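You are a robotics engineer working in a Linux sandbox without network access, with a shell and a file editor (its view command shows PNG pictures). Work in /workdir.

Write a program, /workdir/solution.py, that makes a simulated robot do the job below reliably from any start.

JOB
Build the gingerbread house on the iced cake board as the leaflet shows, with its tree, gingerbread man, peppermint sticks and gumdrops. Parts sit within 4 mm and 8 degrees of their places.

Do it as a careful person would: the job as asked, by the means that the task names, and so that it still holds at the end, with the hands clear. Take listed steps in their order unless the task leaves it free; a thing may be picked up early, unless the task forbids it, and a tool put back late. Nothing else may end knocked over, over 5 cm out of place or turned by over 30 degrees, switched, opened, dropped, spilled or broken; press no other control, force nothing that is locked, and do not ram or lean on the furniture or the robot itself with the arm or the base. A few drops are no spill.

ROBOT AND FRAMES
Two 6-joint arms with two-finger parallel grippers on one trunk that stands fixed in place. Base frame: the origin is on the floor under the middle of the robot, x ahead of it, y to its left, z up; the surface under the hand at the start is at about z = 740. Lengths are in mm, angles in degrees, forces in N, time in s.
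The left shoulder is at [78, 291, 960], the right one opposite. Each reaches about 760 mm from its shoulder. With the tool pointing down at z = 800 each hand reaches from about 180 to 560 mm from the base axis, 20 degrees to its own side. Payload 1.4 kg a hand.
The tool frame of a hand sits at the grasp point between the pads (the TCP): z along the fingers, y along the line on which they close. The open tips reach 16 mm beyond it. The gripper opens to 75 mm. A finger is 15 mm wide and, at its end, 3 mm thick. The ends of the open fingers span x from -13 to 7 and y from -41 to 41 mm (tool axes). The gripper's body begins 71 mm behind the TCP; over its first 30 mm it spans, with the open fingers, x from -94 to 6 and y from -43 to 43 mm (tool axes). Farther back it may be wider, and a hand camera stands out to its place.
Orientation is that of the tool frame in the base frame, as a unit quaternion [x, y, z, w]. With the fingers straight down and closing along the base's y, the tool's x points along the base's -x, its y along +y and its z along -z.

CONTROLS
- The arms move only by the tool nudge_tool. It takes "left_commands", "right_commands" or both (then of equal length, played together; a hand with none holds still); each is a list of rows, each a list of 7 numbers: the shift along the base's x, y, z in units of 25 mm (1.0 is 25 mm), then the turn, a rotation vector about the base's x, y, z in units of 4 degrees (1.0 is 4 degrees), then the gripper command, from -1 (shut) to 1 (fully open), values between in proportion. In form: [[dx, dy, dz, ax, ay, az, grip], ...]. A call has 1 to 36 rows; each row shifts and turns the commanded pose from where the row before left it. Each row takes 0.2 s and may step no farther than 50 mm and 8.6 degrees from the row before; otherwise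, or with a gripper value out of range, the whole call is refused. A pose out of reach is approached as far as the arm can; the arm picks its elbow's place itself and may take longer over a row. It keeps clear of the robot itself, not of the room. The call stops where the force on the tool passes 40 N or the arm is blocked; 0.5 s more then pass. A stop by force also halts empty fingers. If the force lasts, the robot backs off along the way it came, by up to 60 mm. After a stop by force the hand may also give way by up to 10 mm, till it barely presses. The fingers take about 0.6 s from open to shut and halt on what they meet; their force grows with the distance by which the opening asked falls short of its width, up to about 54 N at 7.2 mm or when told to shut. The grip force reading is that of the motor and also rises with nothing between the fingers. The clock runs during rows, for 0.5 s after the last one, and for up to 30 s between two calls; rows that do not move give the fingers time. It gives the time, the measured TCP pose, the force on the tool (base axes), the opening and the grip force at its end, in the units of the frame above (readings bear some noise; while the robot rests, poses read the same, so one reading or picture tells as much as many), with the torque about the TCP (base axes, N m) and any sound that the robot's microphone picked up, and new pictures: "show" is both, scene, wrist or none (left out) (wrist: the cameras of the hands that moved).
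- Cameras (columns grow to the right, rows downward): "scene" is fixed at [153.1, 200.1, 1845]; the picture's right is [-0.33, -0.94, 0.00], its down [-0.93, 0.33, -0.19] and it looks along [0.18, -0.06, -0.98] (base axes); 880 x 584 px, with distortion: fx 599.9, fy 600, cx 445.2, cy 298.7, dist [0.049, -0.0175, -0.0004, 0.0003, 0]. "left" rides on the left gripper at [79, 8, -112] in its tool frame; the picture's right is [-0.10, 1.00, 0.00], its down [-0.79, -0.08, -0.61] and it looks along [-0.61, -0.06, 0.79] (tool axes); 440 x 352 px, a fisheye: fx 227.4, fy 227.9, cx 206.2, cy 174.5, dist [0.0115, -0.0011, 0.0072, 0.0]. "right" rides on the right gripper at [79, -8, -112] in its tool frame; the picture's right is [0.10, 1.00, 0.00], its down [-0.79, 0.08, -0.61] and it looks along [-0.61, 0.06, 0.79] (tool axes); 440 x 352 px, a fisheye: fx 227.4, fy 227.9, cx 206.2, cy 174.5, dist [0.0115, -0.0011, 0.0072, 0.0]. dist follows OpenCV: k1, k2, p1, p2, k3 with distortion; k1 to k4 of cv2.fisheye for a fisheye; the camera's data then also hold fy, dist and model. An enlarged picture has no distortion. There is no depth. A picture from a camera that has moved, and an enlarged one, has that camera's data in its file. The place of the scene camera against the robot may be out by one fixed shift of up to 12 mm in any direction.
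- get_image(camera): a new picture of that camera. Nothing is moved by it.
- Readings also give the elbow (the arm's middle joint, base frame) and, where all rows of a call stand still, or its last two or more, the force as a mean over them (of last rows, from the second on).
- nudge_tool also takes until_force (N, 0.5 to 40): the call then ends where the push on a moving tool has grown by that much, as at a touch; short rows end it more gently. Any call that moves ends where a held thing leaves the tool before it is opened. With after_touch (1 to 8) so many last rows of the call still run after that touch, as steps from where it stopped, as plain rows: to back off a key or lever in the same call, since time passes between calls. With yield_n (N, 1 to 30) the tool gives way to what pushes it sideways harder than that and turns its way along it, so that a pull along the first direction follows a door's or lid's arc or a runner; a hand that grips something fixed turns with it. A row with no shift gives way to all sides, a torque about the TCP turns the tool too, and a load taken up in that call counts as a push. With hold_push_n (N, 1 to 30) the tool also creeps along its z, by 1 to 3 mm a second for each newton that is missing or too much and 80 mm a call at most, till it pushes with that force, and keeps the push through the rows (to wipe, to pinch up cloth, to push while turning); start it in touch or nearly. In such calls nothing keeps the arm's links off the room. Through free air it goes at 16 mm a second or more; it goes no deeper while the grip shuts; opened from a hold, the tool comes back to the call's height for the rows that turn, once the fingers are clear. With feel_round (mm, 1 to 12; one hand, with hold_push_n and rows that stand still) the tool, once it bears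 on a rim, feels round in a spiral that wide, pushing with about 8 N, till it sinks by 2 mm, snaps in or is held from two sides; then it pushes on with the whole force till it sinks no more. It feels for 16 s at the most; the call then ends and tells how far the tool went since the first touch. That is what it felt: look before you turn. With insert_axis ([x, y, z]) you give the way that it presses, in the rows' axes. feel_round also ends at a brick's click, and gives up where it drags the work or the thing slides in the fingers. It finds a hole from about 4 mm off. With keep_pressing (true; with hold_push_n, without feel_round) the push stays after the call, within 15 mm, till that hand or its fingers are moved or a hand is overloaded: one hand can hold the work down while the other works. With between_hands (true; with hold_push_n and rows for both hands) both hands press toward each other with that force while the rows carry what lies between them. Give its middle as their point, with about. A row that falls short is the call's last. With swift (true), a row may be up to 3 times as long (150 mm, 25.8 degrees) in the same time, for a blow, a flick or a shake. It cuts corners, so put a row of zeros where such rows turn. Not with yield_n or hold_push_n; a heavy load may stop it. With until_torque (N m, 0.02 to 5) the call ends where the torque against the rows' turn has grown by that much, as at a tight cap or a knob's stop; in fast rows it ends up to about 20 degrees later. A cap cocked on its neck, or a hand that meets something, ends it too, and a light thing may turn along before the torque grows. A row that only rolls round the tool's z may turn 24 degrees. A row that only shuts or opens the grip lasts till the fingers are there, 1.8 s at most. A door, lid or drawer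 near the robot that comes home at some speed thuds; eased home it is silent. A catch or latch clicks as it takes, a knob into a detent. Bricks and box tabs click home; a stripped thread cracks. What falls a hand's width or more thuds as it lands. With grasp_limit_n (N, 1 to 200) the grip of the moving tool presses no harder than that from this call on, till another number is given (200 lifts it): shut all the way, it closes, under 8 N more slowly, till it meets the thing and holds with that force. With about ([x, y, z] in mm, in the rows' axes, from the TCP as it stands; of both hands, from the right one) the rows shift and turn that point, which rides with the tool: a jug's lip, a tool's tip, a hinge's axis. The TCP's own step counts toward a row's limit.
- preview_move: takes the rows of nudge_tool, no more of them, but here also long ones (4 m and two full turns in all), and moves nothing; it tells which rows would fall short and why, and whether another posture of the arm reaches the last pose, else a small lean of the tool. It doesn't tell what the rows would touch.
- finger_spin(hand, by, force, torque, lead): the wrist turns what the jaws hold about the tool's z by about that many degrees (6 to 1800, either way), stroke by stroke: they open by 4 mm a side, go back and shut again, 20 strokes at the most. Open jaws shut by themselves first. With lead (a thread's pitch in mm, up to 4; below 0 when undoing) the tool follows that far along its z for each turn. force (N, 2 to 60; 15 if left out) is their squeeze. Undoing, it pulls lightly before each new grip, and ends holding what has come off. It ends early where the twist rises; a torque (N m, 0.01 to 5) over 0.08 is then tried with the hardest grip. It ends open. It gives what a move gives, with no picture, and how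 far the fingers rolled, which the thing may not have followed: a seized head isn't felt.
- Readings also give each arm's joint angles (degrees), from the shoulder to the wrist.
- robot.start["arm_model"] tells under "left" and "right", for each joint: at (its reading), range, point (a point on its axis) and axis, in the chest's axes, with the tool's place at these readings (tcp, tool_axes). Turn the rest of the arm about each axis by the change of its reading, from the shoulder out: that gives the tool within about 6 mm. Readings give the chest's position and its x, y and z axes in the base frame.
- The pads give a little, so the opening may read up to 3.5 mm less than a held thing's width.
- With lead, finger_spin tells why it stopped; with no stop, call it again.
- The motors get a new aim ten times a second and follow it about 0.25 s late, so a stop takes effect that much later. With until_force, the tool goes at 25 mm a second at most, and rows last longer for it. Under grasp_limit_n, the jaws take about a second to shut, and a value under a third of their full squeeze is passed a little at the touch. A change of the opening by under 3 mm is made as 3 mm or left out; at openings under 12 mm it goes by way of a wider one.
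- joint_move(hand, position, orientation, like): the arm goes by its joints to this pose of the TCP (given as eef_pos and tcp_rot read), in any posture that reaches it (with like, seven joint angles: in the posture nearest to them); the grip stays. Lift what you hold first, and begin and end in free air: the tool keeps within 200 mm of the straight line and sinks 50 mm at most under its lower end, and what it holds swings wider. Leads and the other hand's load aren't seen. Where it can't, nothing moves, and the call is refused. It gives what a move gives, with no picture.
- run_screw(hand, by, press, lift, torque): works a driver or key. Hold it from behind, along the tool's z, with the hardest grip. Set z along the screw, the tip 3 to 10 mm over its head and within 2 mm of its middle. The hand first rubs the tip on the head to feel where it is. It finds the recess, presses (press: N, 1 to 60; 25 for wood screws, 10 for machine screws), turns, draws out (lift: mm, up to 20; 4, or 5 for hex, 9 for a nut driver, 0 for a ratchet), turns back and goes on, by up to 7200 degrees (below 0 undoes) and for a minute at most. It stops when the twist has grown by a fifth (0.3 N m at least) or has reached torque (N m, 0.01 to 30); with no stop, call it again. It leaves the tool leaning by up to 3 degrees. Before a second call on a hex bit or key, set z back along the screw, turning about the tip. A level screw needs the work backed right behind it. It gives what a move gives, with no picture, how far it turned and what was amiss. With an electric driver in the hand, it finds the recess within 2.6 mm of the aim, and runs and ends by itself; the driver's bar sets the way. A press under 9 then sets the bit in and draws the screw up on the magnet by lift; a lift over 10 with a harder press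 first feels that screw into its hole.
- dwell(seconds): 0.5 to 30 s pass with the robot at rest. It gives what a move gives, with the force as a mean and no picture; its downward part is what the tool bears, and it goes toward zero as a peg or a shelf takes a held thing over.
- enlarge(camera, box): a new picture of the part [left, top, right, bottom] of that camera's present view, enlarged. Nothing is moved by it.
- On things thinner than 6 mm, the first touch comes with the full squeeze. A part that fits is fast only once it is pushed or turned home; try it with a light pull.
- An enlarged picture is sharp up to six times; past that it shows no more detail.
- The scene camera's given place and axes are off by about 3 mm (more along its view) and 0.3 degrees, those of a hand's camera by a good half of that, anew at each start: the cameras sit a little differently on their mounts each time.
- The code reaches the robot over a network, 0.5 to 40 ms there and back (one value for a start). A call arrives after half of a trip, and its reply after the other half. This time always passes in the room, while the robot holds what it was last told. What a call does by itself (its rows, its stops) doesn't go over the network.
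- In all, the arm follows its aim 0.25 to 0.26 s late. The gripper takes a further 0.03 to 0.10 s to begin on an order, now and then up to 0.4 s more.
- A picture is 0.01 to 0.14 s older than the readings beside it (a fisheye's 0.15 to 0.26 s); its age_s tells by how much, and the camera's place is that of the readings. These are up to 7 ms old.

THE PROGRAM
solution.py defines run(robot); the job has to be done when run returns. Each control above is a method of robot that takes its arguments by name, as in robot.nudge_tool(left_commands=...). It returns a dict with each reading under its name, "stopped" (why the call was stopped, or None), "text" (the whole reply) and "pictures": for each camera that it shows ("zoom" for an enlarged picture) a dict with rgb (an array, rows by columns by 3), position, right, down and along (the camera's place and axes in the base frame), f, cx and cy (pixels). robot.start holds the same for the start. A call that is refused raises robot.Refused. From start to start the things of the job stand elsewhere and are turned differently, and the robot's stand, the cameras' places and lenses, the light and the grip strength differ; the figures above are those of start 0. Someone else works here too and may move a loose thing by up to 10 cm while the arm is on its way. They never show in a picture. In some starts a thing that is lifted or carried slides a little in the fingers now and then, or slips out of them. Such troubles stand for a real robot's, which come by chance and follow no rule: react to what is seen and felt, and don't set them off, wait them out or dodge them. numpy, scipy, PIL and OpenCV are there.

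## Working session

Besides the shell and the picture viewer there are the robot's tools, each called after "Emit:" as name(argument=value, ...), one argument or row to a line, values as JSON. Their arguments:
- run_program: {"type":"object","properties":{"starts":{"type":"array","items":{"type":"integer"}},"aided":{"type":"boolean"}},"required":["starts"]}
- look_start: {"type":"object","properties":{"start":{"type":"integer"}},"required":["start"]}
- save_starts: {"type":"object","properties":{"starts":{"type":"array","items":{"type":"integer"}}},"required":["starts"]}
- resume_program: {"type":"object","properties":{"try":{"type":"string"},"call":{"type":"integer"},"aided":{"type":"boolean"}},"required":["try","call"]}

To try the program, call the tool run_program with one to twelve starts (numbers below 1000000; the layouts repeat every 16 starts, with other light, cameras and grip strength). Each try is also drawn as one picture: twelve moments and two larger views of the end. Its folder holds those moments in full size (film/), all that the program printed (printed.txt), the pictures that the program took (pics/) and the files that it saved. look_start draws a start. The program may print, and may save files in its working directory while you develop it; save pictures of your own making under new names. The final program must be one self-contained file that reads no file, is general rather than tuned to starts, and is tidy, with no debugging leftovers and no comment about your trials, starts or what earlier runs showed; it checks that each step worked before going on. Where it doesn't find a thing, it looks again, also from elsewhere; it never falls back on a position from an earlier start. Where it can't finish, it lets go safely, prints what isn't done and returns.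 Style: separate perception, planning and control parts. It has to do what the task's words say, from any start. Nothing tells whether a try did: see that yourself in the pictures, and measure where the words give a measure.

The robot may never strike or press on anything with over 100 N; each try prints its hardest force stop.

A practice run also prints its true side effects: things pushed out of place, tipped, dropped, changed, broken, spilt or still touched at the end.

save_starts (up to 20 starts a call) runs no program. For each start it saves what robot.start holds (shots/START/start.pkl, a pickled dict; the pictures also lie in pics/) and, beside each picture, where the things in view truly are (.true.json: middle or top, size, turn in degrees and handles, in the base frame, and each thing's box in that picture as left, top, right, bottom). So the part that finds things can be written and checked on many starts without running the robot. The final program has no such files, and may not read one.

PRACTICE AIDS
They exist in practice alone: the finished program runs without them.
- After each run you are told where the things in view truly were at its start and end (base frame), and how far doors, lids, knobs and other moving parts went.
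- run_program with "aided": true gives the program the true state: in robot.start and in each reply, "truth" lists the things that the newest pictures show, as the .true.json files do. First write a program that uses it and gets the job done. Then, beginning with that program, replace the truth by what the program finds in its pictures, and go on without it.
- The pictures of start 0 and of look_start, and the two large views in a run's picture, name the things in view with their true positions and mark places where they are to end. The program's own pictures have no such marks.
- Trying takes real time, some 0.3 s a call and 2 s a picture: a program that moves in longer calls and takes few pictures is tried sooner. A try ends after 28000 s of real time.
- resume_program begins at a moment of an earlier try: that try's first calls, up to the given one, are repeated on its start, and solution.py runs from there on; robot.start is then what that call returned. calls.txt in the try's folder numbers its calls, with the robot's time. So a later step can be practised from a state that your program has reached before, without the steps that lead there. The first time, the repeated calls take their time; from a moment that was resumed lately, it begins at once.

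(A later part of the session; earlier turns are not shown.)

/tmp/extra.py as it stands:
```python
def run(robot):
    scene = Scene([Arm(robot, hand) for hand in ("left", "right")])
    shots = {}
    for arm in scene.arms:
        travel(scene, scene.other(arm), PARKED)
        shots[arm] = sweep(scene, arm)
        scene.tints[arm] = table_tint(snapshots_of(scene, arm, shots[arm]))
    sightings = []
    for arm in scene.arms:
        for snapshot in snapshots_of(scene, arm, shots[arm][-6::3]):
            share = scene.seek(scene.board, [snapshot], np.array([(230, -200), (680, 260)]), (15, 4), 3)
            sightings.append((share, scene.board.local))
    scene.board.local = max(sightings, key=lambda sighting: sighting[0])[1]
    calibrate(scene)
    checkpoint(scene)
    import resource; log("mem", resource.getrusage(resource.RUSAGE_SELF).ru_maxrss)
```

```bash
cd /workdir/dev; cat src/i_space.py src/j_plan.py
```

```text
from h_scene import *

# ======================================================================================
# Planning: free space, routes and viewpoints
# ======================================================================================

BACKDROP_TOP = 1030.0
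LIMIT_MARGIN = np.radians([3, 3, 6, 2, 4, 7])
FAR = 60.0
TUCKED = np.radians([0, -25, 100, 83, 90, 0])


def carried(T, points):
    """Points of the tool's frame under each of many tool poses."""
    return points @ T[:, :3, :3].transpose(0, 2, 1) + T[:, None, :3, 3]


def arm_balls(arm, postures, gap):
    """Centres (for each posture) and radii of the balls that fill a hand and then the arm's links."""
    joints, T = arm.linkage.frames(postures)
    hand = hand_balls(gap)
    links = [np.linspace(joints[:, i], joints[:, i + 1], count, axis=1) for i, count in enumerate((8, 8, 3))]
    return np.concatenate([carried(T, hand[:, :3]), *links], axis=1), np.r_[hand[:, 3], np.full(19, 42.0)]


def within_limits(arm, postures, share=1.0):
    low, high = arm.limits.T
    with np.errstate(invalid="ignore"):
        return np.all((postures > low + share * LIMIT_MARGIN) & (postures < high - share * LIMIT_MARGIN), axis=-1)


class Space:
    """The room that one arm has among the things, the table, the backdrop and the robot itself."""

    def __init__(self, scene, arm, without=(), other_postures=None):
        self.scene, self.arm = scene, arm
        things = [b for b in scene.unseen or scene.things if b not in without and arm.tool not in b.chain()]
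        self.tree = cKDTree(np.vstack([np.zeros(3), *(apply(b.world, surface(b.mesh, 4.0)[0]) for b in things)]))
        other = scene.other(arm)
        self.others = np.array([(*other.linkage.base, 60)])
        for posture in [other.posture] if other_postures is None else other_postures:
            centres, radii = arm_balls(other, posture[None], other.gap)
            tips = (*apply(other.linkage.tool(posture), (-5, 0, 0)), 85 if other.held else 55)
            self.others = np.vstack([self.others, np.c_[centres[0], radii + 12][radii > 15], tips])

    def things_at(self, centres):
        return np.minimum(self.tree.query(centres, distance_upper_bound=FAR + 42)[0], centres[..., 2] - TABLE_Z)

    def room_at(self, centres):
        x, y, z = np.moveaxis(centres, -1, 0)
        backdrop = np.maximum(self.scene.backdrop(y, z) - x, z - BACKDROP_TOP)
        local = apply(inverse(self.scene.mount.world), centres)
        mount = np.linalg.norm(np.maximum(np.maximum(MOUNT_LOW - local, local - MOUNT_HIGH), 0), axis=-1)
        return np.minimum(backdrop, mount)

    def robot_at(self, centres):
        return np.min(np.linalg.norm(centres[..., None, :] - self.others[:, :3], axis=-1) - self.others[:, 3], axis=-1)

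    def clearance(self, postures, gap, load=None):
        """The least distance to anything, for each posture; load is points in the tool's frame."""
        postures = np.reshape(postures, (-1, 6))
        if not np.all(np.isfinite(postures)):
            return np.full(len(postures), -FAR)
        centres, radii = arm_balls(self.arm, postures, gap)
        hand, upper_arm = slice(0, -19), slice(-19, -11)
        large = radii > 7
        trunk = np.concatenate([centres[:, upper_arm], np.tile(self.arm.linkage.base - 55 * Z, (len(centres), 1, 1))], 1)
        own = np.linalg.norm(centres[:, hand][:, large[hand], None] - trunk[:, None], axis=-1).min(axis=-1) - 42
        found = [self.things_at(centres) - radii, self.room_at(centres) - radii,
                 self.robot_at(centres[:, large]) - radii[large], own - radii[hand][large[hand]]]
        if load is not None:
            points = carried(self.arm.linkage.tool(postures), load)
            found += [self.things_at(points), self.room_at(points), self.robot_at(points[:, ::8])]
        self.found = found  # DEV
        return np.minimum(np.concatenate(found, axis=1).min(axis=1), FAR)

    def is_open(self, first, last, gap, load, margin):
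        """Whether the joints can go straight from one posture to another; the ends may be tighter than the way."""
        count = int(np.max(np.abs(last - first) * (550, 550, 450, 300, 200, 130)) / 10) + 2
        postures = np.linspace(first, last, count)
        tips = self.arm.linkage.tool(postures)[:, :3, 3]
        found = self.clearance(postures, gap, load)
        ends = [found[i] - 2 + 0.25 * np.linalg.norm(tips - tips[i], axis=1) for i in (0, -1)]
        return bool(np.all(found >= np.minimum(margin, np.minimum(*ends))))

    def route(self, first, last, gap, load=None, margin=22.0):
        """Postures to pass between two postures, or None; it rises over things, or draws the arm in."""
        def escapes(posture):
            T = self.arm.linkage.tool(posture)
            raised = [self.arm.linkage.posture(shift(z=h) @ T) for h in (35, 80, 130)]
            raised += [posture - np.radians([0, a, b, 0, 0, 0]) for a, b in ((8, 0), (16, 0), (20, -8), (28, 0))]
            tucked = np.r_[posture[0], TUCKED[1:4], posture[4:]]
            ways = [[]] + [[q] for q in raised if within_limits(self.arm, q)]
            return ways + [way + [tucked] for way in ways]

        @lru_cache(maxsize=None)
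        def open_leg(a, b):
            return self.is_open(np.array(a), np.array(b), gap, load, margin)

        ways = [[first, *a, *b[::-1], last] for a in escapes(first) for b in escapes(last)]
        for way in sorted(ways, key=lambda w: np.sum(np.abs(np.diff(w, axis=0))[:, :4].max(axis=1) + 0.1)):
            stops = way[1:-1]
            if np.all(self.clearance(stops, gap, load) >= margin) if stops else True:
                if all(open_leg(tuple(a), tuple(b)) for a, b in zip(way, way[1:])):
                    return stops
        return None


def viewpoints(arm, target, distances, elevations, rolls=(0,), row=80):
    """Postures, with their camera poses, that show the target in the clear upper half of the picture."""
    heading = np.degrees(np.arctan2(*(target - arm.linkage.base)[1::-1]))
    aside = turn(X, np.degrees((row - arm.lens.centre[1]) / arm.lens.f[1]))
    cameras = np.array([shift(*target) @ turn(Z, heading + azimuth + 90) @ turn(X, 90 + elevation) @ turn(Z, roll)
                        @ shift(z=-distance) @ aside for azimuth, elevation, distance, roll
                        in product(range(-120, 121, 20), elevations, distances, rolls)])
    postures = arm.linkage.posture(cameras @ inverse(arm.camera.local))
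    good = within_limits(arm, postures)
    return postures[good], cameras[good]


def load_of(arm):
    """Points of the part that an arm holds, in the tool's frame."""
    return apply(arm.held.local, surface(arm.held.mesh, 8.0)[0]) if arm.held else None


def spread_out(postures, count):
    """So many postures that differ most from each other, in an order that makes a short tour."""
    scaled = postures * (1, 1, 1, 1, 1, 0.6)
    chosen = [int(np.argmin(np.linalg.norm(scaled - scaled.mean(axis=0), axis=1)))]
    while len(chosen) < min(count, len(postures)):
        chosen.append(int(np.linalg.norm(scaled[:, None] - scaled[chosen], axis=2).min(axis=1).argmax()))
    tour = [chosen.pop(0)]
    while chosen:
        tour.append(chosen.pop(int(np.abs(scaled[chosen] - scaled[tour[-1]]).max(axis=1).argmin())))
    return postures[tour]


def watching_postures(scene, arm, points, normals, lowest=0.0, other_postures=None, count=14):
    """Postures from which an arm's camera shows much of a surface, the best first; long normals count for more."""
    middle = points.mean(axis=0)
    nearest = max(210, 2.2 * np.linalg.norm(points - middle, axis=1).max())
    postures, cameras = viewpoints(arm, middle, nearest + np.array([0, 60, 120, 190]), (20, 30, 40, 50, 62, 75), (-35, 0, 35))
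    postures, cameras = np.vstack([postures, arm.posture]), np.concatenate([cameras, arm.camera.world[None]])
    eyes = cameras[:, :3, 3]
    facing = np.maximum(unit(eyes - middle) @ normals.T, 0)
    pixels = arm.lens.pixels(np.einsum("nji,nj->ni", cameras[:, :3, :3], middle - eyes))
    framed = np.all(np.abs(pixels - (arm.lens.centre[0], 80)) < (120, 45), axis=1)
    framed &= arm.linkage.tool(postures)[:, 2, 3] > lowest
    ease = framed * (1 - 0.08 * np.abs(postures - arm.posture).max(axis=1)) / np.sqrt(np.linalg.norm(eyes - middle, axis=1))
    ease[-1] *= 1.25
    space, found, tried = Space(scene, arm, other_postures=other_postures), [], []
    bodies = [b for b in scene.near(middle) if b not in arm.parts]
    for i in np.argsort(-ease * facing.mean(axis=1)):
        if len(found) == count or ease[i] <= 0:
            break
        if all(np.linalg.norm(eyes[i] - eyes[k]) > 60 for k in tried) and space.clearance(postures[i], arm.gap)[0] > 25:
            rays = apply(inverse(cameras[i]), points)
            shown = Sight(Body("camera", cameras[i]), bodies).cast(unit(rays))[0] > np.linalg.norm(rays, axis=1) - 2
            tried.append(i)
            if np.sum(facing[i] * shown) > 0.15 * np.sum(facing[i]):
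                found.append((ease[i] * np.mean(facing[i] * shown), i))
    return [postures[i] for _, i in sorted(found, reverse=True)]
from i_space import *

# ======================================================================================
# Planning: which hand takes a part, and how
# ======================================================================================

DOWN = turn(Y, 180)
PAD_DEPTH = 7.0
# Where the middle of the pads may lie on a part: (x, z) in its frame, and the same mirrored.
GRIP_SPOTS = {"wall": [(0, 42), (20, 42), (0, 51)], "window gable": [(0, 84), (24, 70)], "doorway gable": [(0, 82), (24, 68)],
              "door": [], "man": [(0, 34), (0, 44)], "lower tree half": [(0, 31), (12, 43), (11, 63)],
              "upper tree half": [(14, 43), (18, 41), (13, 64)], "roof": [(0, 16)], "chimney": [(0, 39)], "stick": [(0, 48)],
              "red gumdrop": [(0, 11.5)], "green gumdrop": [(0, 11.5)], "yellow gumdrop": [(0, 11.5)]}
# Grips from edge to edge: their height and span. The thin door breaks if it is taken by its faces.
EDGE_GRIPS = {"door": (29, 29.8), "lower tree half": (61.5, 35.2), "upper tree half": (61.5, 35.2)}
LIFT_OUT = 32.0
# By how much the fingers are opened beyond a part's width.
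PICK_MARGIN, PLACE_MARGIN = 20.0, 9.0
LEAST_CLEARANCE = 1.0


class Grasp:
    """The tool's pose in a part's frame, with the width between the fingers and how awkward it is."""

    def __init__(self, x, z, yaw, tilt, width, cost=0.0):
        self.local = shift(x, 0, z) @ turn(Z, yaw) @ turn(Y, tilt) @ DOWN @ shift(z=-PAD_DEPTH)
        self.width, self.cost = width, cost + (tilt / 35) ** 2 + (x / 30) ** 2


@lru_cache(maxsize=None)
def grasps(name):
    spots = sorted({(side * x, z) for x, z in GRIP_SPOTS[name] for side in (1, -1)})
    if name in COOKIES:
        widths = {0: COOKIE, 180: COOKIE}
    elif name == "chimney":
        widths = {0: 30, 90: 36, 180: 30, 270: 36}
    else:
        widths = dict.fromkeys(range(0, 360, 15), 10 if name == "stick" else 19.5)
    tilts = range(-60, 61, 5)
    found = [Grasp(x, z, yaw, tilt, widths[yaw]) for (x, z), yaw, tilt in product(spots, widths, tilts)]
    if name in EDGE_GRIPS:
        found += [Grasp(0, EDGE_GRIPS[name][0], yaw, tilt, EDGE_GRIPS[name][1], 2.5) for yaw, tilt in product((90, 270), tilts)]
    points = surface(SHAPES[name], 4.0)[0]
    return [g for g in found if apply(inverse(g.local), points)[:, 2].min() > -54]


def strain(arm, poses):
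    """How hard tool poses are on an arm: small well inside its range, infinite outside."""
    postures = arm.linkage.posture(poses)
    low, high = arm.limits.T
    room = np.minimum(postures - low, high - postures) - LIMIT_MARGIN
    with np.errstate(invalid="ignore", over="ignore"):
        return np.where(np.all(room > 0, axis=-1), 2 * np.exp(-room / np.radians([8, 8, 12, 2, 8, 8])).sum(axis=-1), np.inf)


def raised(T, heights, direction=Z):
    """One or many poses, moved by each of the heights; the heights run along a new first axis."""
    return np.array([shift(*(h * direction)) @ T for h in heights])


class Transfer:
    """A way to move one part: the arm, the grasp, the part's lean as it is taken, and its place on the board."""

    def __init__(self, part, step, arm, grasp, lean, place, cost):
        self.part, self.step, self.arm, self.grasp, self.lean, self.place, self.cost = part, step, arm, grasp, lean, place, cost

    def pick_pose(self):
        return self.part.world @ turn(X, self.lean) @ self.grasp.local


def reachable_transfers(arms, part, step, board):
    """All transfers that the arms can reach with the board at that pose, the easiest first."""
    options = grasps(part.name)
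    G, own = np.array([g.local for g in options]), np.array([g.cost for g in options])
    leans = (0, -3, 3, -6, 6, -9, 9, -11, 11) if part.name in COOKIES else (0,)
    found = []
    for arm in arms:
        picks = np.array([strain(arm, raised(part.world @ turn(X, lean) @ G, (0, LIFT_OUT))).max(axis=0) + (lean / 6) ** 2
                          for lean in leans])
        for place in step.places:
            T = board @ place
            costs = own + picks.min(axis=0) + strain(arm, raised(T @ G, (0, step.entry + 14), T[:3, 2])).max(axis=0)
            found += [Transfer(part, step, arm, options[i], leans[picks[:, i].argmin()], place, costs[i]) for i in np.nonzero(costs < 99)[0]]
    return sorted(found, key=lambda transfer: transfer.cost)


def plan_transfer(scene, part, step):
    """The transfer that is easiest on the arm and leaves the hand most room; None if there is none."""
    spaces = {arm: Space(scene, arm, without=[part], other_postures=[]) for arm in scene.arms}

    def crowding(arm, poses, gap):
        room = spaces[arm].clearance(arm.linkage.posture(poses), gap).min()
        return 4 * np.exp(-(room - LEAST_CLEARANCE) / 3) if room > LEAST_CLEARANCE else np.inf

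    picks, best, tried = {}, None, 0
    for transfer in reachable_transfers(scene.arms, part, step, scene.board.world):
        if best and (transfer.cost > best.cost or tried > 150):
            break
        arm, grasp, T = transfer.arm, transfer.grasp, scene.board.world @ transfer.place
        if (arm, grasp) not in picks:
            picks[arm, grasp] = crowding(arm, raised(transfer.pick_pose(), (3, 18, LIFT_OUT)), grasp.width + PICK_MARGIN)
        if np.isfinite(picks[arm, grasp]):
            transfer.cost += picks[arm, grasp] + crowding(arm, raised(T @ grasp.local, (3, 15, 35), T[:3, 2]), grasp.width + PLACE_MARGIN)
            tried += 1
            if transfer.cost < (best.cost if best else np.inf):
                best = transfer
    return best


def plan_group(scene, steps):
    """Transfers for as many of the steps as can be done, in the best order and with the best choice of parts."""
    plans = [[]]
    for step in steps:
        for part in scene.loose(step.name):
            first = plan_transfer(scene, part, step)
            if first:
                with scene.supposing(part, scene.board, first.place):
                    plans.append([first, *plan_group(scene, [s for s in steps if s is not step])])
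    return min(plans, key=lambda plan: (-len(plan), sum(transfer.cost for transfer in plan)))
```

```bash
cd /workdir/dev; cat src/k_moves.py src/l_handle.py
```

```text
from j_plan import *

# ======================================================================================
# Control: travelling, looking and surveying the table
# ======================================================================================

SURVEY = np.radians([(-22, -21, 108, 83, 90, 0), (-14, -4, 80, 83, 90, 0), (-5, -25, 100, 83, 90, 0),
                     (16, -4, 80, 83, 90, 0), (22, -21, 108, 83, 90, 0), (45, -25, 100, 83, 90, 0)])
SURVEY_BOXES = (45, 0, 225, 180), (195, 0, 375, 180)
PARKED = TUCKED + np.radians([-25, 0, 0, 0, 0, 0])
SEARCH_HEIGHT, SEARCH_REACH = 880.0, 130.0
FINGERS_BOX = (96, 0, 316, 180)
HAND_SPREAD = (2.5, 2.5, 2.5, 0.6, 0.6, 0.6)
LOOSE = ("wide rack", "narrow rack", "roof", "roof", "chimney", "stick holder", "red gumdrop", "green gumdrop",
         "yellow gumdrop")


def travel(scene, arm, posture, heading=-Z):
    """Brings an arm to rest at a posture, round everything; the other arm makes way if it has to."""
    def route():
        space, load = Space(scene, arm), load_of(arm)
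        goal = arm.run_up(posture, heading)
        if space.robot_at(arm_balls(arm, posture[None], arm.gap)[0]).min() < 45:
            return None
        for margin in (22, 12, 6, 0):
            stops = space.route(arm.posture, goal, max(arm.gap, arm.opening), load, margin)
            if stops is not None:
                return stops
        return None

    stops, other = route(), scene.other(arm)
    if stops is None and not other.held and np.abs(other.posture - PARKED).max() > 0.2:
        travel(scene, other, PARKED)
        stops = route()
    if stops is None:
        raise Trouble(f"no way for the {arm.hand} arm")
    arm.set_bias(arm.offsets)
    arm.settle(posture, heading, stops)


def travel_to_any(scene, arm, postures):
    """Goes to the first of the postures to which there is a way; tells whether there was one."""
    for posture in postures:
        if np.abs(posture - arm.posture).max() < 1e-6:
            return True
        stops = Space(scene, arm).route(arm.posture, arm.run_up(posture), arm.gap, load_of(arm))
        if stops is not None:
            arm.set_bias(arm.offsets)
            arm.settle(posture, route=stops)
            return True
    return False


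def sweep(scene, arm):
    """Enlarged pictures of an arm's side of the table, and whole ones of its middle, each with the posture read."""
    tiles, wide = [], []
    for posture in SURVEY:
        travel(scene, arm, posture)
        tiles += [(arm.read, arm.picture(box)) for box in SURVEY_BOXES]
        if posture[0] > np.radians(10):
            wide.append((arm.read, arm.picture()))
    return tiles, wide


def snapshots_of(scene, arm, shots):
    """The pictures of a sweep, placed by the joint offsets as they are known now."""
    now, snapshots = arm.tool.local, []
    for read, view in shots:
        arm.tool.local = arm.linkage.tool(read + arm.offsets)
        snapshots.append(Snapshot(view, scene.tints.get(arm, 0), [scene.mount, arm.tool, *arm.fingers]))
    arm.tool.local = now
    return snapshots


def sight_board(scene, arm, view):
    """Corrects the tool's pose by a picture of the board, without trusting it much; tells whether that worked."""
    board, tool = scene.board, arm.tool.local
    fit = Fit([view], [board], arm.parts, {arm.tool: (15, 15, 15, 4, 4, 4)}, (24, 18, 12, 9, 7, 5, 3))
    if fit.support([board])[1] < 0.72:
        known, arm.tool.local = board.local, tool
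        scene.seek(board, [scene.snapshot(arm, view)], known[:2, 3] + [(-80, -80), (80, 80)], (15, 4))
        arm.tool.local = known @ inverse(board.local) @ scene.seen_from @ inverse(arm.camera.local)
        board.local = known
        fit = Fit([view], [board], arm.parts, {arm.tool: (15, 15, 15, 4, 4, 4)}, (9, 5, 3))
    log("board", arm.hand, fit.support([board]), gap_between(tool, arm.tool.local))
    return fit.support([board])[1] > 0.72 and fit.support([board])[0] > 100


def calibrate(scene):
    """Each hand looks at the board from many postures; the same pictures tell where its camera sits."""
    calibration, placed = Calibration(scene.arms, scene.board), []
    for arm in scene.arms:
        travel(scene, scene.other(arm), PARKED)
        postures, _ = viewpoints(arm, scene.board.position, (240, 300, 360, 410), range(45, 90, 10), range(-40, 41, 20))
        views = []
        for posture in spread_out(postures[Space(scene, arm).clearance(postures, arm.gap) > 35], 8):
            if travel_to_any(scene, arm, [posture]):
                view = arm.picture(FINGERS_BOX)
                if sight_board(scene, arm, view):
                    views.append(view)
                    placed.append(view.fixed(scene.board))
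                    calibration.add(arm)
                    calibration.solve()
        if len(views) < 4:
            raise Trouble(f"the {arm.hand} camera does not see the board")
        before = arm.camera.local  # DEV
        Fit(views, arm.fingers, arm.parts, {arm.camera: (1.5, 1.5, 1.5, 0.05, 0.05, 0.05)}, (10, 5, 3))
        log("hand-eye", pose_twist(inverse(before) @ arm.camera.local)[:3], "miss", calibration.solve(), np.degrees(arm.offsets))
    calibration.solve()
    scene.place_mount(placed)


def search(scene, thing):
    """Looks for a thing on the table: round where it was thought to be, from several sides, and then everywhere."""
    last, known = thing.local, [b for b in scene.things if thing not in b.chain()]
    spots = [np.array(spot) for spot in product((230, 420, 600), range(-440, 561, 200))]
    spots = [last[:2, 3]] * 3 + sorted(filter(scene.on_table, spots), key=lambda spot: np.linalg.norm(spot - last[:2, 3]))
    snapshots = []
    for spot in spots:
        area = np.clip(spot + [(-SEARCH_REACH,), (SEARCH_REACH,)], *WORK_AREA)
        cells = np.array([(x, y, TABLE_Z + 10) for x in np.linspace(*area[:, 0], 9) for y in np.linspace(*area[:, 1], 9)])
        unseen = 0.3 ** sum((s.sample(cells[None])[1][0] for s in snapshots), np.zeros(len(cells)))
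        thing.local = shift(z=-200) @ last
        for arm in sorted(scene.arms, key=lambda a: (bool(a.held), np.linalg.norm(a.linkage.base[:2] - spot))):
            if travel_to_any(scene, arm, watching_postures(scene, arm, cells, np.outer(unseen, Z), SEARCH_HEIGHT)):
                snapshots.append(scene.snapshot(arm, arm.close_up(cells), known))
                if scene.seek(thing, snapshots, area, (4, 1)) > LEAST_SHARE:
                    return
                break
    thing.local = shift(z=-200) @ last
    raise Trouble(f"the {thing.name} is not to be found")


def survey(scene):
    """Finds the board, calibrates the arms on it, and finds all other things."""
    tiles, sightings = {}, []
    for arm in scene.arms:
        travel(scene, scene.other(arm), PARKED)
        tiles[arm], wide = sweep(scene, arm)
        scene.tints[arm] = table_tint(snapshots_of(scene, arm, tiles[arm]))
        for snapshot in snapshots_of(scene, arm, wide):
            share = scene.seek(scene.board, [snapshot], np.array([(230, -200), (680, 260)]), (15, 4), 3)
            sightings.append((share, scene.board.local))
    scene.board.local = max(sightings, key=lambda sighting: sighting[0])[1]
    calibrate(scene)
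    snapshots = [s for arm in scene.arms for s in snapshots_of(scene, arm, tiles[arm])]
    scene.table = table_outline(snapshots)
    found, doubtful = scene.board, []
    for name in LOOSE:
        for snapshot in snapshots:
            snapshot.cover(scene.family(found))
        found = scene.add(name)
        if scene.seek(found, snapshots) < LEAST_SHARE:
            found.local = shift(z=-200) @ found.local
            doubtful.append(found)
    for thing in doubtful:
        search(scene, thing)
    scene.unseen = []
    scene.note_far_edge()
from k_moves import *

# ======================================================================================
# Control: taking a part and setting it in its place
# ======================================================================================

SQUEEZE = {"door": 5, "red gumdrop": 5, "green gumdrop": 5, "yellow gumdrop": 5}
USUAL_SQUEEZE = 16
PRESS, SEATED, ALIGNED = 2.0, 1.8, 0.7
PINCHES = np.linspace(0.905, 0.985, 5)


class Lost(Trouble):
    """A thing is not where it was thought to be."""

    def __init__(self, thing):
        super().__init__(f"lost sight of the {thing.name}")
        self.thing = thing


def corners(thing):
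    """The corners of a thing's box, in its own frame."""
    points = thing.mesh.triangles.reshape(-1, 3)
    return np.array(list(product(*zip(points.min(axis=0), points.max(axis=0)))))


def spread_in_hand(arm, mm, degrees):
    """How far a held part may have slid, in its own axes: along the pads, and round the line between them."""
    closing = np.abs(arm.held.local[1, :3])
    return np.r_[np.hypot(mm * (1 - closing ** 2), 0.5), np.hypot(degrees * closing, 1.0)]


def hover_height(scene, arm, T, direction, least, without=()):
    """The least height over a tool pose at which the arm has room to settle."""
    space, load = Space(scene, arm, without, other_postures=[]), load_of(arm)
    heights, rooms = least + np.arange(0, 45, 4.0), []
    for posture in arm.linkage.posture(raised(T, heights, direction)):
        reached = within_limits(arm, posture, 0.4)
        way = np.linspace(posture, arm.run_up(posture, -direction), 4) if reached else None
        rooms.append(space.clearance(way, max(arm.gap, arm.opening), load).min() if reached else -FAR)
    return heights[np.argmax(np.minimum(rooms, 3.0))]


def standoff(scene, arm, T, direction, heights, room=10.0):
    """A posture at the first of these heights over a tool pose that has room; else drawn back from it."""
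    drawn_back = arm.linkage.nearest(T, arm.posture) - np.radians([[0, a + 0.09 * heights[0], 0, 0, 0, 0] for a in (2, 5, 9)])
    postures = arm.linkage.posture(raised(T, [*heights, heights[0] + 20], direction))
    postures = np.vstack([postures[within_limits(arm, postures, 0.4)], drawn_back])
    rooms = Space(scene, arm, other_postures=[]).clearance(postures, max(arm.gap, arm.opening), load_of(arm))
    return postures[np.argmax(np.minimum(rooms, room))]


def look_at_loose(scene, arm, part, mm, degrees, least):
    """Corrects where the hand is against a part that it is to take; gives the share of the outline that shows."""
    root = part.chain()[-1]
    around = apply(part.world, corners(part))
    view = arm.close_up(np.vstack([around + (30, 30, 0), around - (30, 30, 0)]))
    family, before, started = scene.family(root), root.local, arm.tool.local
    if mm > 8 and root.name == "chimney":
        scene.seek(root, [scene.snapshot(arm, view)], before[:2, 3] + [(-25,), (25,)], count=3)
    fit = best_fit([view], family, scene.near(part.position), {arm.tool: HAND_SPREAD, root: standing(mm, degrees)})
    share = fit.support(family)[1]
    log("  look", part.name, fit.support(family), fit.support([part]), "hand", pose_twist(inverse(started) @ arm.tool.local)[:3], "thing", pose_twist(inverse(before) @ root.local)[:2], round(yaw_of(inverse(before) @ root.local), 1))
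    show(fit, [view])  # DEV
    if share < least:
        root.local, arm.tool.local = before, started
        raise Lost(root)
    arm.adopt_tool_pose()
    return share


def pick(scene, transfer, least):
    """Takes a part; a look in which less than this share of the outline shows means that it has been moved."""
    arm, part, grasp = transfer.arm, transfer.part, transfer.grasp
    arm.opening = grasp.width + PICK_MARGIN
    for heights, mm, degrees in (((100, 85, 70), 12, 8), ((45, 35), 5, 3)):
        travel(scene, arm, standoff(scene, arm, transfer.pick_pose(), Z, heights))
        look_at_loose(scene, arm, part, mm, degrees, least)
    height = hover_height(scene, arm, transfer.pick_pose(), Z, 10)
    for tries in range(5):
        arm.close_in(shift(z=height) @ transfer.pick_pose(), -Z, tries)
        look_at_loose(scene, arm, part, 2, 1.5, least)
        miss = pose_twist(inverse(shift(z=height) @ transfer.pick_pose()) @ arm.tool.world)
        log("  hover", height, miss[:3], np.degrees(miss[3:]))
        if abs(miss[1]) < 0.9 and np.linalg.norm(miss[:3]) < 2.2:
            break
    arm.follow((arm.line(arm.tool.world, transfer.pick_pose()), FINE_PACE))
    look_at_loose(scene, arm, part, 1, 1, 0.6 * least)
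    log("  down", pose_twist(inverse(transfer.pick_pose()) @ arm.tool.world)[:3])
    arm.grip(0, grasp_limit_n=SQUEEZE.get(part.name, USUAL_SQUEEZE))
    log("  gripped", arm.gap, arm.squeeze)
    if abs(arm.gap - grasp.width + 1) > 3.5:
        arm.grip(grasp.width + PICK_MARGIN)
        raise Lost(part.chain()[-1])
    slide = (inverse(transfer.pick_pose()) @ arm.tool.world)[:3, 3] * (1, 0, 1)
    part.parent, part.local, arm.held = arm.tool, shift(*-slide) @ inverse(grasp.local), part
    if part.name == "roof":
        pinch(part, PINCHES.mean())
    up = part.world[:3, 2]
    arm.follow((arm.line(arm.tool.world, shift(*(LIFT_OUT * up)) @ arm.tool.world), 2 * FINE_PACE))
    log("  lifted", arm.gap, arm.squeeze)
    view = arm.close_up(apply(part.world, corners(part)))
    fit = best_fit([view], [part], scene.near(part.position), {part: spread_in_hand(arm, 2, 3)})
    log("  in hand", fit.support([part]), degrees_of(inverse(fit.start[0]) @ part.local))
    show(fit, [view])  # DEV


def pinch(part, share):
    """A roof's soft knob gives in the grip, and the whole roof then looks narrower along the line between the fingers."""
    closing = part.local[1, :3]
    part.mesh = SHAPES[part.name].moved(pose(np.eye(3) - (1 - share) * np.outer(closing, closing)))


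def measure_pinch(part, views, watched, others, free):
    start, scores = [b.local for b in free], []
    for share in PINCHES:
        pinch(part, share)
        scores.append(Fit(views, watched, others, free, (16, *NARROW)).closeness(part))
        for body, local in zip(free, start):
            body.local = local
    weights = np.maximum(np.array(scores) - 0.75 * max(scores), 0) + 1e-9
    log("  pinch", np.array(scores) * 100, np.average(PINCHES, weights=weights) * 100)
    pinch(part, np.average(PINCHES, weights=weights))


def look_at_board(scene, arms, part, spread, bases=(), pinched=False):
    """Corrects, from one or both hands' cameras, where they, a part and those it is to rest on are against the board."""
    around = apply(part.world, corners(part))
    under = np.c_[around[:, :2], np.full(8, BOARD_TOP)]
    views = [arm.close_up(np.vstack([around, under + (45, 45, 0), under - (45, 45, 0)])) for arm in arms]
    free = {part: spread, scene.board: standing(1.0, 0.3), **{arm.tool: HAND_SPREAD for arm in arms},
            **{base: (0.5, 0.5, 0.1, 0.3, 0.1, 0.3) for base in bases}}
    built = [b for b in scene.family(scene.board) if b is not part]
    if pinched:
        measure_pinch(part, views, [part, *built], scene.near(part.position), free)
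    fit = best_fit(views, [part, *built], scene.near(part.position), free)
    log("  board", [(fit.support(built, a.camera), fit.support([part], a.camera)) for a in arms], "part", degrees_of(inverse(fit.start[0]) @ part.local), "hands", [gap_between(s, a.tool.local) for s, a in zip(fit.start[2:], arms)])
    show(fit, views)  # DEV
    for arm in arms:
        arm.adopt_tool_pose()
    return fit


class Setting:
    """Brings a held part over its place, with the other hand watching, and lowers it into its seat."""

    def __init__(self, scene, transfer):
        self.scene, self.transfer, self.arm, self.part = scene, transfer, transfer.arm, transfer.part
        self.eyes, self.entry = [self.arm], transfer.step.entry
        self.bases = [b for b in scene.family(scene.board) if b.name in transfer.step.bases]
        self.aside = np.zeros(2)
        self.up = self.seat()[:3, 2]

    def seat(self):
        return self.scene.board.world @ shift(*self.aside) @ self.transfer.place

    def follow_bases(self):
        """Shifts the seat by as much as the parts that are to carry this one are off their places."""
        tops = [apply(b.local, (0, 0, 80)) - apply(self.scene.places[b], (0, 0, 80)) for b in self.bases]
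        self.aside = np.mean(tops or [np.zeros(3)], axis=0)[:2]
        log("  bases", tops) if tops else 0

    def tool_at(self, height):
        return self.seat() @ shift(z=height) @ inverse(self.part.local)

    def miss(self):
        """How far the part's lower corners are from their seat, in the seat's axes."""
        low = corners(self.part)[::2] if self.part.name not in ROUND else np.zeros((1, 3))
        return apply(inverse(self.seat()) @ self.part.world, low) - low

    def look(self, mm, degrees, pinched=False):
        if self.arm.gap < self.transfer.grasp.width - 4.5:
            raise Trouble(f"the {self.part.name} has slipped out")
        return look_at_board(self.scene, self.eyes, self.part, spread_in_hand(self.arm, mm, degrees), self.bases, pinched)

    def approach(self):
        scene, arm, watcher = self.scene, self.arm, self.scene.other(self.arm)
        travel(scene, arm, standoff(scene, arm, self.tool_at(0), self.up, self.entry + np.array([30, 22, 14])), -self.up)
        ends = [arm.posture, arm.linkage.nearest(self.tool_at(0), arm.posture)]
        points, normals, _ = surface(self.part.mesh, 12.0)
        with scene.supposing(self.part, None, self.seat() @ shift(z=self.entry)):
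            T = self.part.world
            postures = watching_postures(scene, watcher, apply(T, points), normals @ T[:3, :3].T, other_postures=ends)
        self.eyes = [arm, watcher] if travel_to_any(scene, watcher, postures) else [arm]
        self.look(4, 4, self.part.name == "roof")

    def align(self):
        arm = self.arm
        height = hover_height(self.scene, arm, self.tool_at(0), self.up, self.entry + 3.5)
        for tries in range(8):
            arm.close_in(self.tool_at(height), -self.up, tries)
            self.look(1, 1)
            self.follow_bases()
            log("  hover", height, degrees_of(inverse(self.seat()) @ self.part.world), np.abs(self.miss()[:, :2]).max(axis=0), "TRUE", true_place(self.part, self.transfer))
            if np.all(np.abs(self.miss()[:, :2]) < np.array([1.5, 1]) * (ALIGNED + 0.1 * tries)):
                break
        return height

    def sink(self, depth):
        """Aims the part at a height over its seat; gives the heights that its lower corners have come to."""
        arm = self.arm
        arm.follow((arm.line(arm.tool.world, self.tool_at(depth)), FINE_PACE))
        self.look(1, 1.5)
        log("  down", depth, degrees_of(inverse(self.seat()) @ self.part.world), "lag", (arm.linkage.tool(arm.read - arm.lag) - arm.aim)[:3, 3], "TRUE", true_place(self.part, self.transfer))
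        return self.miss()[:, 2]

    def lower(self):
        """Goes down in stages, so that a part that catches is pressed only lightly; tells whether it is seated."""
        for depth in self.transfer.step.stages:
            if self.sink(depth).max() > depth + (3 if depth < 10 else 4.5):
                return False
        left = self.sink(-PRESS).mean()
        if SEATED < left < 4.5:
            left = self.sink(-2 * PRESS - left).mean()
        return left < 1.5 * SEATED

    def release(self):
        scene, arm, part = self.scene, self.arm, self.part
        arm.grip(self.transfer.grasp.width + PLACE_MARGIN)
        part.attach(scene.board)
        arm.held, part.mesh, scene.places[part] = None, SHAPES[part.name], self.transfer.place
        arm.follow((arm.line(arm.tool.world, shift(*(40 * self.up)) @ arm.tool.world), 2 * FINE_PACE))
        look_at_board(scene, self.eyes, part, (2, 2, 2, 3, 3, 3))
        log("  SET", part.name, degrees_of(inverse(self.transfer.place) @ part.local), "TRUE", true_place(part, self.transfer))

    def carry_out(self):
        self.approach()
        for _ in range(7):
            height = self.align()
            if self.lower():
                return self.release()
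            log("  JAM")
            lifted = shift(*((height + 2 - self.miss()[:, 2].min()) * self.up)) @ self.arm.tool.world
            self.arm.follow((self.arm.line(self.arm.tool.world, lifted), 2 * FINE_PACE))
            self.look(2, 3)
        raise Trouble(f"the {self.part.name} does not go into its place")


def back_off(scene, arm):
    """Lifts a hand straight up, as far as it readily goes."""
    postures = np.array(arm.line(arm.tool.world, shift(z=60) @ arm.tool.world))
    reached = np.cumprod(within_limits(arm, postures, 0.2)) > 0
    if reached.sum() > 1:
        arm.follow((postures[reached], CAREFUL_PACE))


def build(scene, steps):
    """Does one of the steps, and gives it."""
    for least in (0.5, 0.45, 0.35, 0.3):
        plan = plan_group(scene, steps)
        if not plan:
            raise Trouble(f"the {steps[0].name} is out of reach")
        transfer = plan[0]
        log("PLAN", transfer.part.name, transfer.arm.hand, round(transfer.cost, 1), transfer.lean, transfer.grasp.local[:3, 2:].T)
        try:
            pick(scene, transfer, least)
        except Lost as lost:
            log("LOST", lost)
            back_off(scene, transfer.arm)
            search(scene, lost.thing)
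            continue
        Setting(scene, transfer).carry_out()
        return transfer.step
    raise Trouble(f"the {steps[0].name} cannot be taken")


def run(robot):
    scene = Scene([Arm(robot, hand) for hand in ("left", "right")])
    survey(scene)
    for steps in leaflet():
        while steps:
            steps.remove(build(scene, steps))
    for arm in scene.arms:
        travel(scene, arm, PARKED)
    log("DONE", true_all(scene))
```

```bash
cd /workdir/dev; cat replay.py tools.py | head -120; ls /workdir/runs/021_start32 | head -20; ls /workdir/runs | tail -30 | tr '\n' ' '
```

```text
import sys; sys.path.insert(0,'/workdir/dev')
import pickle,cv2,glob,os,numpy as np
def calls(run):
    d=glob.glob(f'/workdir/runs/{run}')[0]; out=[]
    with open(d+'/calls.pkl','rb') as f:
        while True:
            try: out.append(pickle.load(f))
            except (EOFError,pickle.UnpicklingError): break
    files=sorted((f for f in os.listdir(d+'/pics') if f.endswith('.png') and not f.startswith('000_')),key=lambda f:int(f.split('_')[0])); i=0
    for n,name,args,r in out:
        for k,p in (r.get('pictures') or {}).items():
            if n==0: p['file']=f'000_{k}.png'
            else: p['file']=files[i]; assert k in files[i]; i+=1
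    return d,out
def full(d,c):
    n,name,args,r=c; r=dict(r)
    if r.get('pictures'): r['pictures']={k:dict(p,rgb=cv2.imread(f'{d}/pics/'+p['file'])[...,::-1].copy()) for k,p in r['pictures'].items()}
    return r
class End(BaseException): pass
class Replay:
    """gives the recorded replies in order, whatever is asked"""
    class Refused(Exception): pass
    def __init__(s,run,until=None):
        s.d,s.c=calls(run); s.start=full(s.d,s.c[0]); s.i=0; s.until=until or len(s.c)-1
    def __getattr__(s,name):
        def call(**a):
            s.i+=1
            if s.i>s.until: raise End()
            if s.c[s.i][1]!=name: print('replay diverges at',s.i,name,s.c[s.i][1]); raise End()
            return full(s.d,s.c[s.i])
        return call
import numpy as np, cv2, pickle, glob, json
def bgr(p): return cv2.cvtColor(p['rgb'] if isinstance(p,dict) else p,cv2.COLOR_RGB2BGR)
def grid(ims,n,size=None,out='/tmp/v.png'):
    if size is None: size=ims[0].shape[1::-1]
    def fit(i):
        s=min(size[0]/i.shape[1],size[1]/i.shape[0]); j=cv2.resize(i,(int(i.shape[1]*s),int(i.shape[0]*s)),interpolation=cv2.INTER_AREA) if s!=1 else i
        o=np.zeros((size[1],size[0],3),np.uint8); o[:j.shape[0],:j.shape[1]]=j; return o
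    ims=[fit(i) for i in ims]
    while len(ims)%n: ims.append(ims[0]*0)
    cv2.imwrite(out,np.vstack([np.hstack(ims[i:i+n]) for i in range(0,len(ims),n)]))
def rectify(z,O,U,V,ur,vr,s=4,gain=1.5,gridstep=10):
    us=np.arange(ur[0],ur[1],1/s); vs=np.arange(vr[1],vr[0],-1/s)
    P=np.array(O)+us[None,:,None]*np.array(U)+vs[:,None,None]*np.array(V)-z['position']
    x=P@z['right']/(P@z['along'])*z['f']+z['cx']; y=P@z['down']/(P@z['along'])*z['f']+z['cy']
    im=cv2.remap(bgr(z),x.astype('f4'),y.astype('f4'),cv2.INTER_CUBIC)
    im=np.clip(im*gain,0,255).astype('u1'); g=im.copy()
    if gridstep:
      for u in range(int(np.ceil(ur[0]/gridstep))*gridstep,int(ur[1]),gridstep):
        c=int(round((u-ur[0])*s)); cv2.line(g,(c,0),(c,g.shape[0]),(255,255,0) if u%50 else (0,0,255),1)
        if u%20==0 or s>5: cv2.putText(im,str(u),(c-8,10),0,0.38,(255,255,255),1); cv2.putText(g,str(u),(c-8,10),0,0.38,(255,255,255),1)
      for v in range(int(np.ceil(vr[0]/gridstep))*gridstep,int(vr[1]),gridstep):
        c=int(round((vr[1]-v)*s)); cv2.line(g,(0,c),(g.shape[1],c),(255,255,0) if v%50 else (0,0,255),1)
        if v%20==0 or s>5: cv2.putText(im,str(v),(0,c+4),0,0.38,(255,255,255),1); cv2.putText(g,str(v),(0,c+4),0,0.38,(255,255,255),1)
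    return cv2.addWeighted(im,0.7,g,0.3,0)
def plot(rows,size=(1400,240),out='/tmp/v.png'):
    """rows: list of (title, [series...]); a series is y or (x, y)"""
    ims=[]
    for title,series in rows:
        S=[(np.arange(len(s)),np.asarray(s)) if not isinstance(s,tuple) else tuple(map(np.asarray,s)) for s in series]
        x0,x1=min(s[0].min() for s in S),max(s[0].max() for s in S); y0,y1=min(np.nanmin(s[1]) for s in S),max(np.nanmax(s[1]) for s in S)
        im=np.full((size[1],size[0],3),255,'u1'); px=lambda x,y:np.c_[45+(x-x0)/(x1-x0+1e-9)*(size[0]-55),size[1]-18-(y-y0)/(y1-y0+1e-9)*(size[1]-30)].astype(int)
        def ticks(a,b):
            st=10**np.floor(np.log10((b-a+1e-9)/3)); st*=(1 if (b-a)/st<8 else 2 if (b-a)/st<16 else 5); return np.arange(np.ceil(a/st)*st,b,st)
        for t in ticks(y0,y1): p=px(np.array([x0,x1]),np.array([t,t])); cv2.line(im,tuple(p[0].tolist()),tuple(p[1].tolist()),(220,)*3); cv2.putText(im,f'{t:.3g}',(2,p[0,1]+4),0,0.4,(0,0,0))
        for t in ticks(x0,x1): p=px(np.array([t,t]),np.array([y0,y1])); cv2.line(im,tuple(p[0].tolist()),tuple(p[1].tolist()),(220,)*3); cv2.putText(im,f'{t:.4g}',(p[0,0]-8,size[1]-4),0,0.4,(0,0,0))
        for (x,y),col in zip(S,[(200,0,0),(0,0,0),(0,0,220),(0,150,0),(200,0,200),(0,150,200)]*5):
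            p=px(x,np.nan_to_num(y)); cv2.polylines(im,[p.reshape(-1,1,2)],False,col,1,cv2.LINE_AA)
            for a in p: cv2.circle(im,tuple(a.tolist()),2,col,-1)
        cv2.putText(im,title,(60,14),0,0.5,(0,0,0)); ims.append(im)
    cv2.imwrite(out,np.vstack(ims))
calls.pkl
calls.txt
film
film.png
log.txt
out.pkl
pics
printed.txt
solution.py
012_start20 012_start21 012_start22 012_start23 012_start26 012_start27 012_start29 012_start31 013_start0 013_start1 013_start13 013_start9 014_start0 014_start1 014_start13 014_start9 015_start9 016_start9 017_start9 018_start13 019_start32 019_start33 019_start34 019_start35 019_start36 019_start41 019_start42 019_start45 020_start32 021_start32 
```

```bash
cd /workdir/dev; cat build.py; cat recorder.py 2>/dev/null | head -150; ls
```

```text
"""build.py [final | extra.py]: joins src/*.py into /workdir/solution.py"""
import sys,glob,re
arg=sys.argv[1] if len(sys.argv)>1 else ''
parts=[]
for f in sorted(glob.glob('/workdir/dev/src/?_*.py')):
    s=open(f).read(); s=re.sub(r'^from [a-z]_\w+ import \*\n+','',s,flags=re.M); parts.append(s.strip('\n'))
s='\n\n\n'.join(parts)+'\n'
if arg=='final':
    s=re.sub(r'^\s*log\(.*\n','',s,flags=re.M); s=re.sub(r'^.*# DEV\n','',s,flags=re.M)
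else:
    if arg: s+='\n\n'+open(arg).read()
    s+=open('/workdir/dev/recorder.py').read()
open('/workdir/solution.py','w').write(s); compile(s,'solution.py','exec'); print(len(s.splitlines()),'lines')


# ---------------- development only ----------------
import pickle as _pickle, sys as _sys, traceback as _tb, time as _time
class _Recorder:
    def __init__(s, robot):
        s._r, s.start, s.Refused, s.n = robot, robot.start, robot.Refused, 0
        s._f = open('calls.pkl', 'wb'); s._dump('start', {}, robot.start); s.clock = 0; s.base = 0; s.truth = robot.start.get('truth')
    def _dump(s, name, args, reply):
        light = dict(reply)
        if 'pictures' in light: light['pictures'] = {k: {a: b for a, b in p.items() if a != 'rgb'} for k, p in light['pictures'].items()}
        _pickle.dump((s.n, name, args, light), s._f); s._f.flush()
    def __getattr__(s, name):
        def call(**args):
            s.n += 1
            reply = getattr(s._r, name)(**args); s._dump(name, args, reply); s.clock = reply.get('clock', s.clock)
            if reply.get('truth'):
                t = reply['truth']; t = t['things'] if isinstance(t, dict) else t; names = {x['name'] for x in t}
                old = s.truth or []; old = old['things'] if isinstance(old, dict) else old
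                s.truth = t + [x for x in old if sum(y['name'] == x['name'] for y in t) < sum(y['name'] == x['name'] for y in old) and all(np.linalg.norm(np.subtract(y['centre'], x['centre'])) > 6 or y['name'] != x['name'] or ('tree' in x['name'] and abs((y['yaw'] - x['yaw'] + 90) % 180 - 90) > 45) for y in t)]
            return reply
        return call
_LOG = None; _ROBOT = None
def _f(a):
    if isinstance(a, (float, np.floating)): return f'{a:.2f}'
    if isinstance(a, np.ndarray): return '[' + ' '.join(f'{v:.1f}' for v in a.ravel()) + ']'
    if isinstance(a, (list, tuple)): return '(' + ','.join(_f(v) for v in a) + ')'
    return str(a)
def log(*a):
    print(f'[{_ROBOT.n} {_ROBOT.clock:.0f}s]', *map(_f, a), file=_LOG, flush=True)
def degrees_of(T):
    v = pose_twist(T); v[3:] = np.degrees(v[3:]); return v
_SCENE = None
_view_init = View.__init__
def _numbered(s, picture, camera):
    _view_init(s, picture, camera); s.n = _ROBOT.n if _ROBOT else 0
View.__init__ = _numbered
def _bodies():
    return [*_SCENE.things, _SCENE.mount, *(b for a in _SCENE.arms for b in (*a.parts, a.camera))]
def show(fit, views):
    import os
    B = _bodies(); ix = lambda b: B.index(b) if b in B else None
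    with open('looks.pkl', 'ab') as f:
        _pickle.dump(dict(n=_ROBOT.n, bodies=[(b.name, b.local, ix(b.parent), _SCENE.places.get(b)) for b in B], views=[(v.n, ix(v.camera)) for v in views],
                          free=[ix(b) for b in fit.free], start=fit.start, prior=np.diag(fit.prior) ** -0.5, watched=sorted({ix(o.body) for o in fit.outlines}), truth=_ROBOT.truth,
                          tints=[_SCENE.tints.get(a) for a in _SCENE.arms]), f)
    os.makedirs('fits', exist_ok=True); ims = []
    for view in views:
        im = np.clip(view.rgb[..., ::-1] * (150 / max(np.percentile(view.rgb, 80), 30)), 0, 255).astype('u1').copy()
        for o in fit.outlines:
            if o.view is not view: continue
            px = view.pixels(apply(inverse(view.camera.world) @ o.body.world, o.points))
            for p, mi, w in zip(px, o.misses(), o.weight):
                if np.isfinite(p).all() and np.abs(p).max() < 2000:
                    cv2.circle(im, tuple(np.round(p * 16).astype(int).tolist()), 14, (0, 255, 0) if w > 0.3 and abs(mi) < 1.8 else (0, 0, 255), -1, cv2.LINE_AA, 4)
        pad = np.zeros((440, 440, 3), 'u1'); pad[:im.shape[0], :im.shape[1]] = im[:440, :440]; ims.append(pad)
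    cv2.imwrite(f'fits/{_ROBOT.n:04d}.jpg', np.hstack(ims))
def true_place(part, transfer):
    t = _ROBOT.truth
    if not t: return None
    t = t['things'] if isinstance(t, dict) else t
    b = [x for x in t if 'board' in x['name']]
    if b: _ROBOT.board = b[0]
    b = _ROBOT.board; B = inverse(shift(*b['centre'][:2], 750) @ turn(Z, b['yaw'])); c = apply(transfer.place, corners(part).mean(axis=0))
    key = part.name.split()[-1] if 'tree' not in part.name else 'tree'
    t = [x for x in t if key in x['name']]
    if not t: return None
    x = min(t, key=lambda x: np.linalg.norm(apply(B, x['centre']) - c))
    return transfer.place[:3, :3].T @ (apply(B, x['centre']) - c), int((x['yaw'] - b['yaw'] + 45) % 90 - 45), x['tilt']
def true_all(scene):
    class T: pass
    out = []
    for part, place in scene.places.items():
        T.place = place; t = true_place(part, T)
        out.append(f"\n    {part.name}: {_f(t)}")
    return ''.join(out)
def _key(r):
    return np.r_[r['left_eef_pos'], r['right_eef_pos'], r['left_joint angles'], r['right_joint angles'], r['clock'] / 10]
def checkpoint(scene):
    reply = _ROBOT.dwell(seconds=0.5)
    state = dict(things=[(b.name, b.local, scene.things.index(b.parent) if b.parent in scene.things else None, scene.places.get(b)) for b in scene.things],
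                 arms=[(a.aim, a.offsets, a.bias, a.lag, a.opening, a.camera.local, scene.tints[a]) for a in scene.arms], far=scene.far_edge, table=scene.table, mount=scene.mount.local,
                 start=_ROBOT.first, n=_ROBOT.n, truth=_ROBOT.truth, extra={k: v for k, v in scene.__dict__.items() if k in ('board_start',)})
    _pickle.dump(state, open(f'state_{_ROBOT.n}.pkl', 'wb')); np.save(f'state_{_ROBOT.n}.npy', _key(reply)); log('STATE', _ROBOT.n, 'cpu', _time.process_time())
_STATE = None
def _resume(robot):
    global _STATE
    import glob
    robot.first = robot.start
    if robot.start['clock'] < 1: return
    d, f = min((np.linalg.norm(np.load(f) - _key(robot.start)), f) for f in sorted(glob.glob('/workdir/runs/*/state_*.npy'), reverse=True))
    _STATE = _pickle.load(open(f[:-3] + 'pkl', 'rb')); robot.first = _STATE['start']; robot.n = _STATE['n']; robot.truth = _STATE['truth']
    robot.now, robot.start = robot.start, robot.first
    log('resumed', f, d)
def resumed(scene):
    global _SCENE
    state, _SCENE = _STATE, scene
    if not state: return None
    scene.things = [Body(n, T, SHAPES[n]) for n, T, p, _ in state['things']]; scene.board = scene.things[0]; scene.unseen = []; scene.far_edge = state['far']
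    scene.table, scene.mount.local = state['table'], state['mount']; scene.__dict__.update(state['extra'])
    for b, (n, T, p, place) in zip(scene.things, state['things']):
        b.parent = None if p is None else scene.things[p]
        if place is not None: scene.places[b] = place
    for a, s in zip(scene.arms, state['arms']):
        a.aim, a.offsets, a.bias, a.lag, a.opening, a.camera.local, scene.tints[a] = s; a._note(_ROBOT.now)
    return scene
_survey, _leaflet, _build = survey, leaflet, build
def survey(scene):
    if not resumed(scene): _survey(scene)
def leaflet():
    return [[s for s in g if not any(b.name == s.name and any(np.allclose(place, p) for p in s.places) for b, place in _SCENE.places.items())] for g in _leaflet()]
def build(scene, steps):
    checkpoint(scene); return _build(scene, steps)
_run = run
def run(robot):
    global _LOG, _ROBOT
    np.set_printoptions(suppress=True, precision=2, linewidth=200)
    _ROBOT = _Recorder(robot); _LOG = open('log.txt', 'w')
    _resume(_ROBOT)
    try: _run(_ROBOT)
    except Exception:
        _tb.print_exc(file=_LOG); _LOG.flush(); print("CRASH", _tb.format_exc().splitlines()[-1])
base0.py
boardP.pkl
board_fit.py
build.py
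calib.pkl
calib2.pkl
calib_fit.py
dbg.py
ed.py
fake.py
fingerP.pkl
finger_fit.py
fric.py
fz.py
lg.sh
looks.py
partsP.pkl
parts_param.py
plan_test.py
py
recorder.py
replay.py
rerun.py
shape.py
sheet.py
src
state.py
survey_test.py
tools.py
tr.py
truth.py
z13.pkl
z5.pkl
z6.pkl
```

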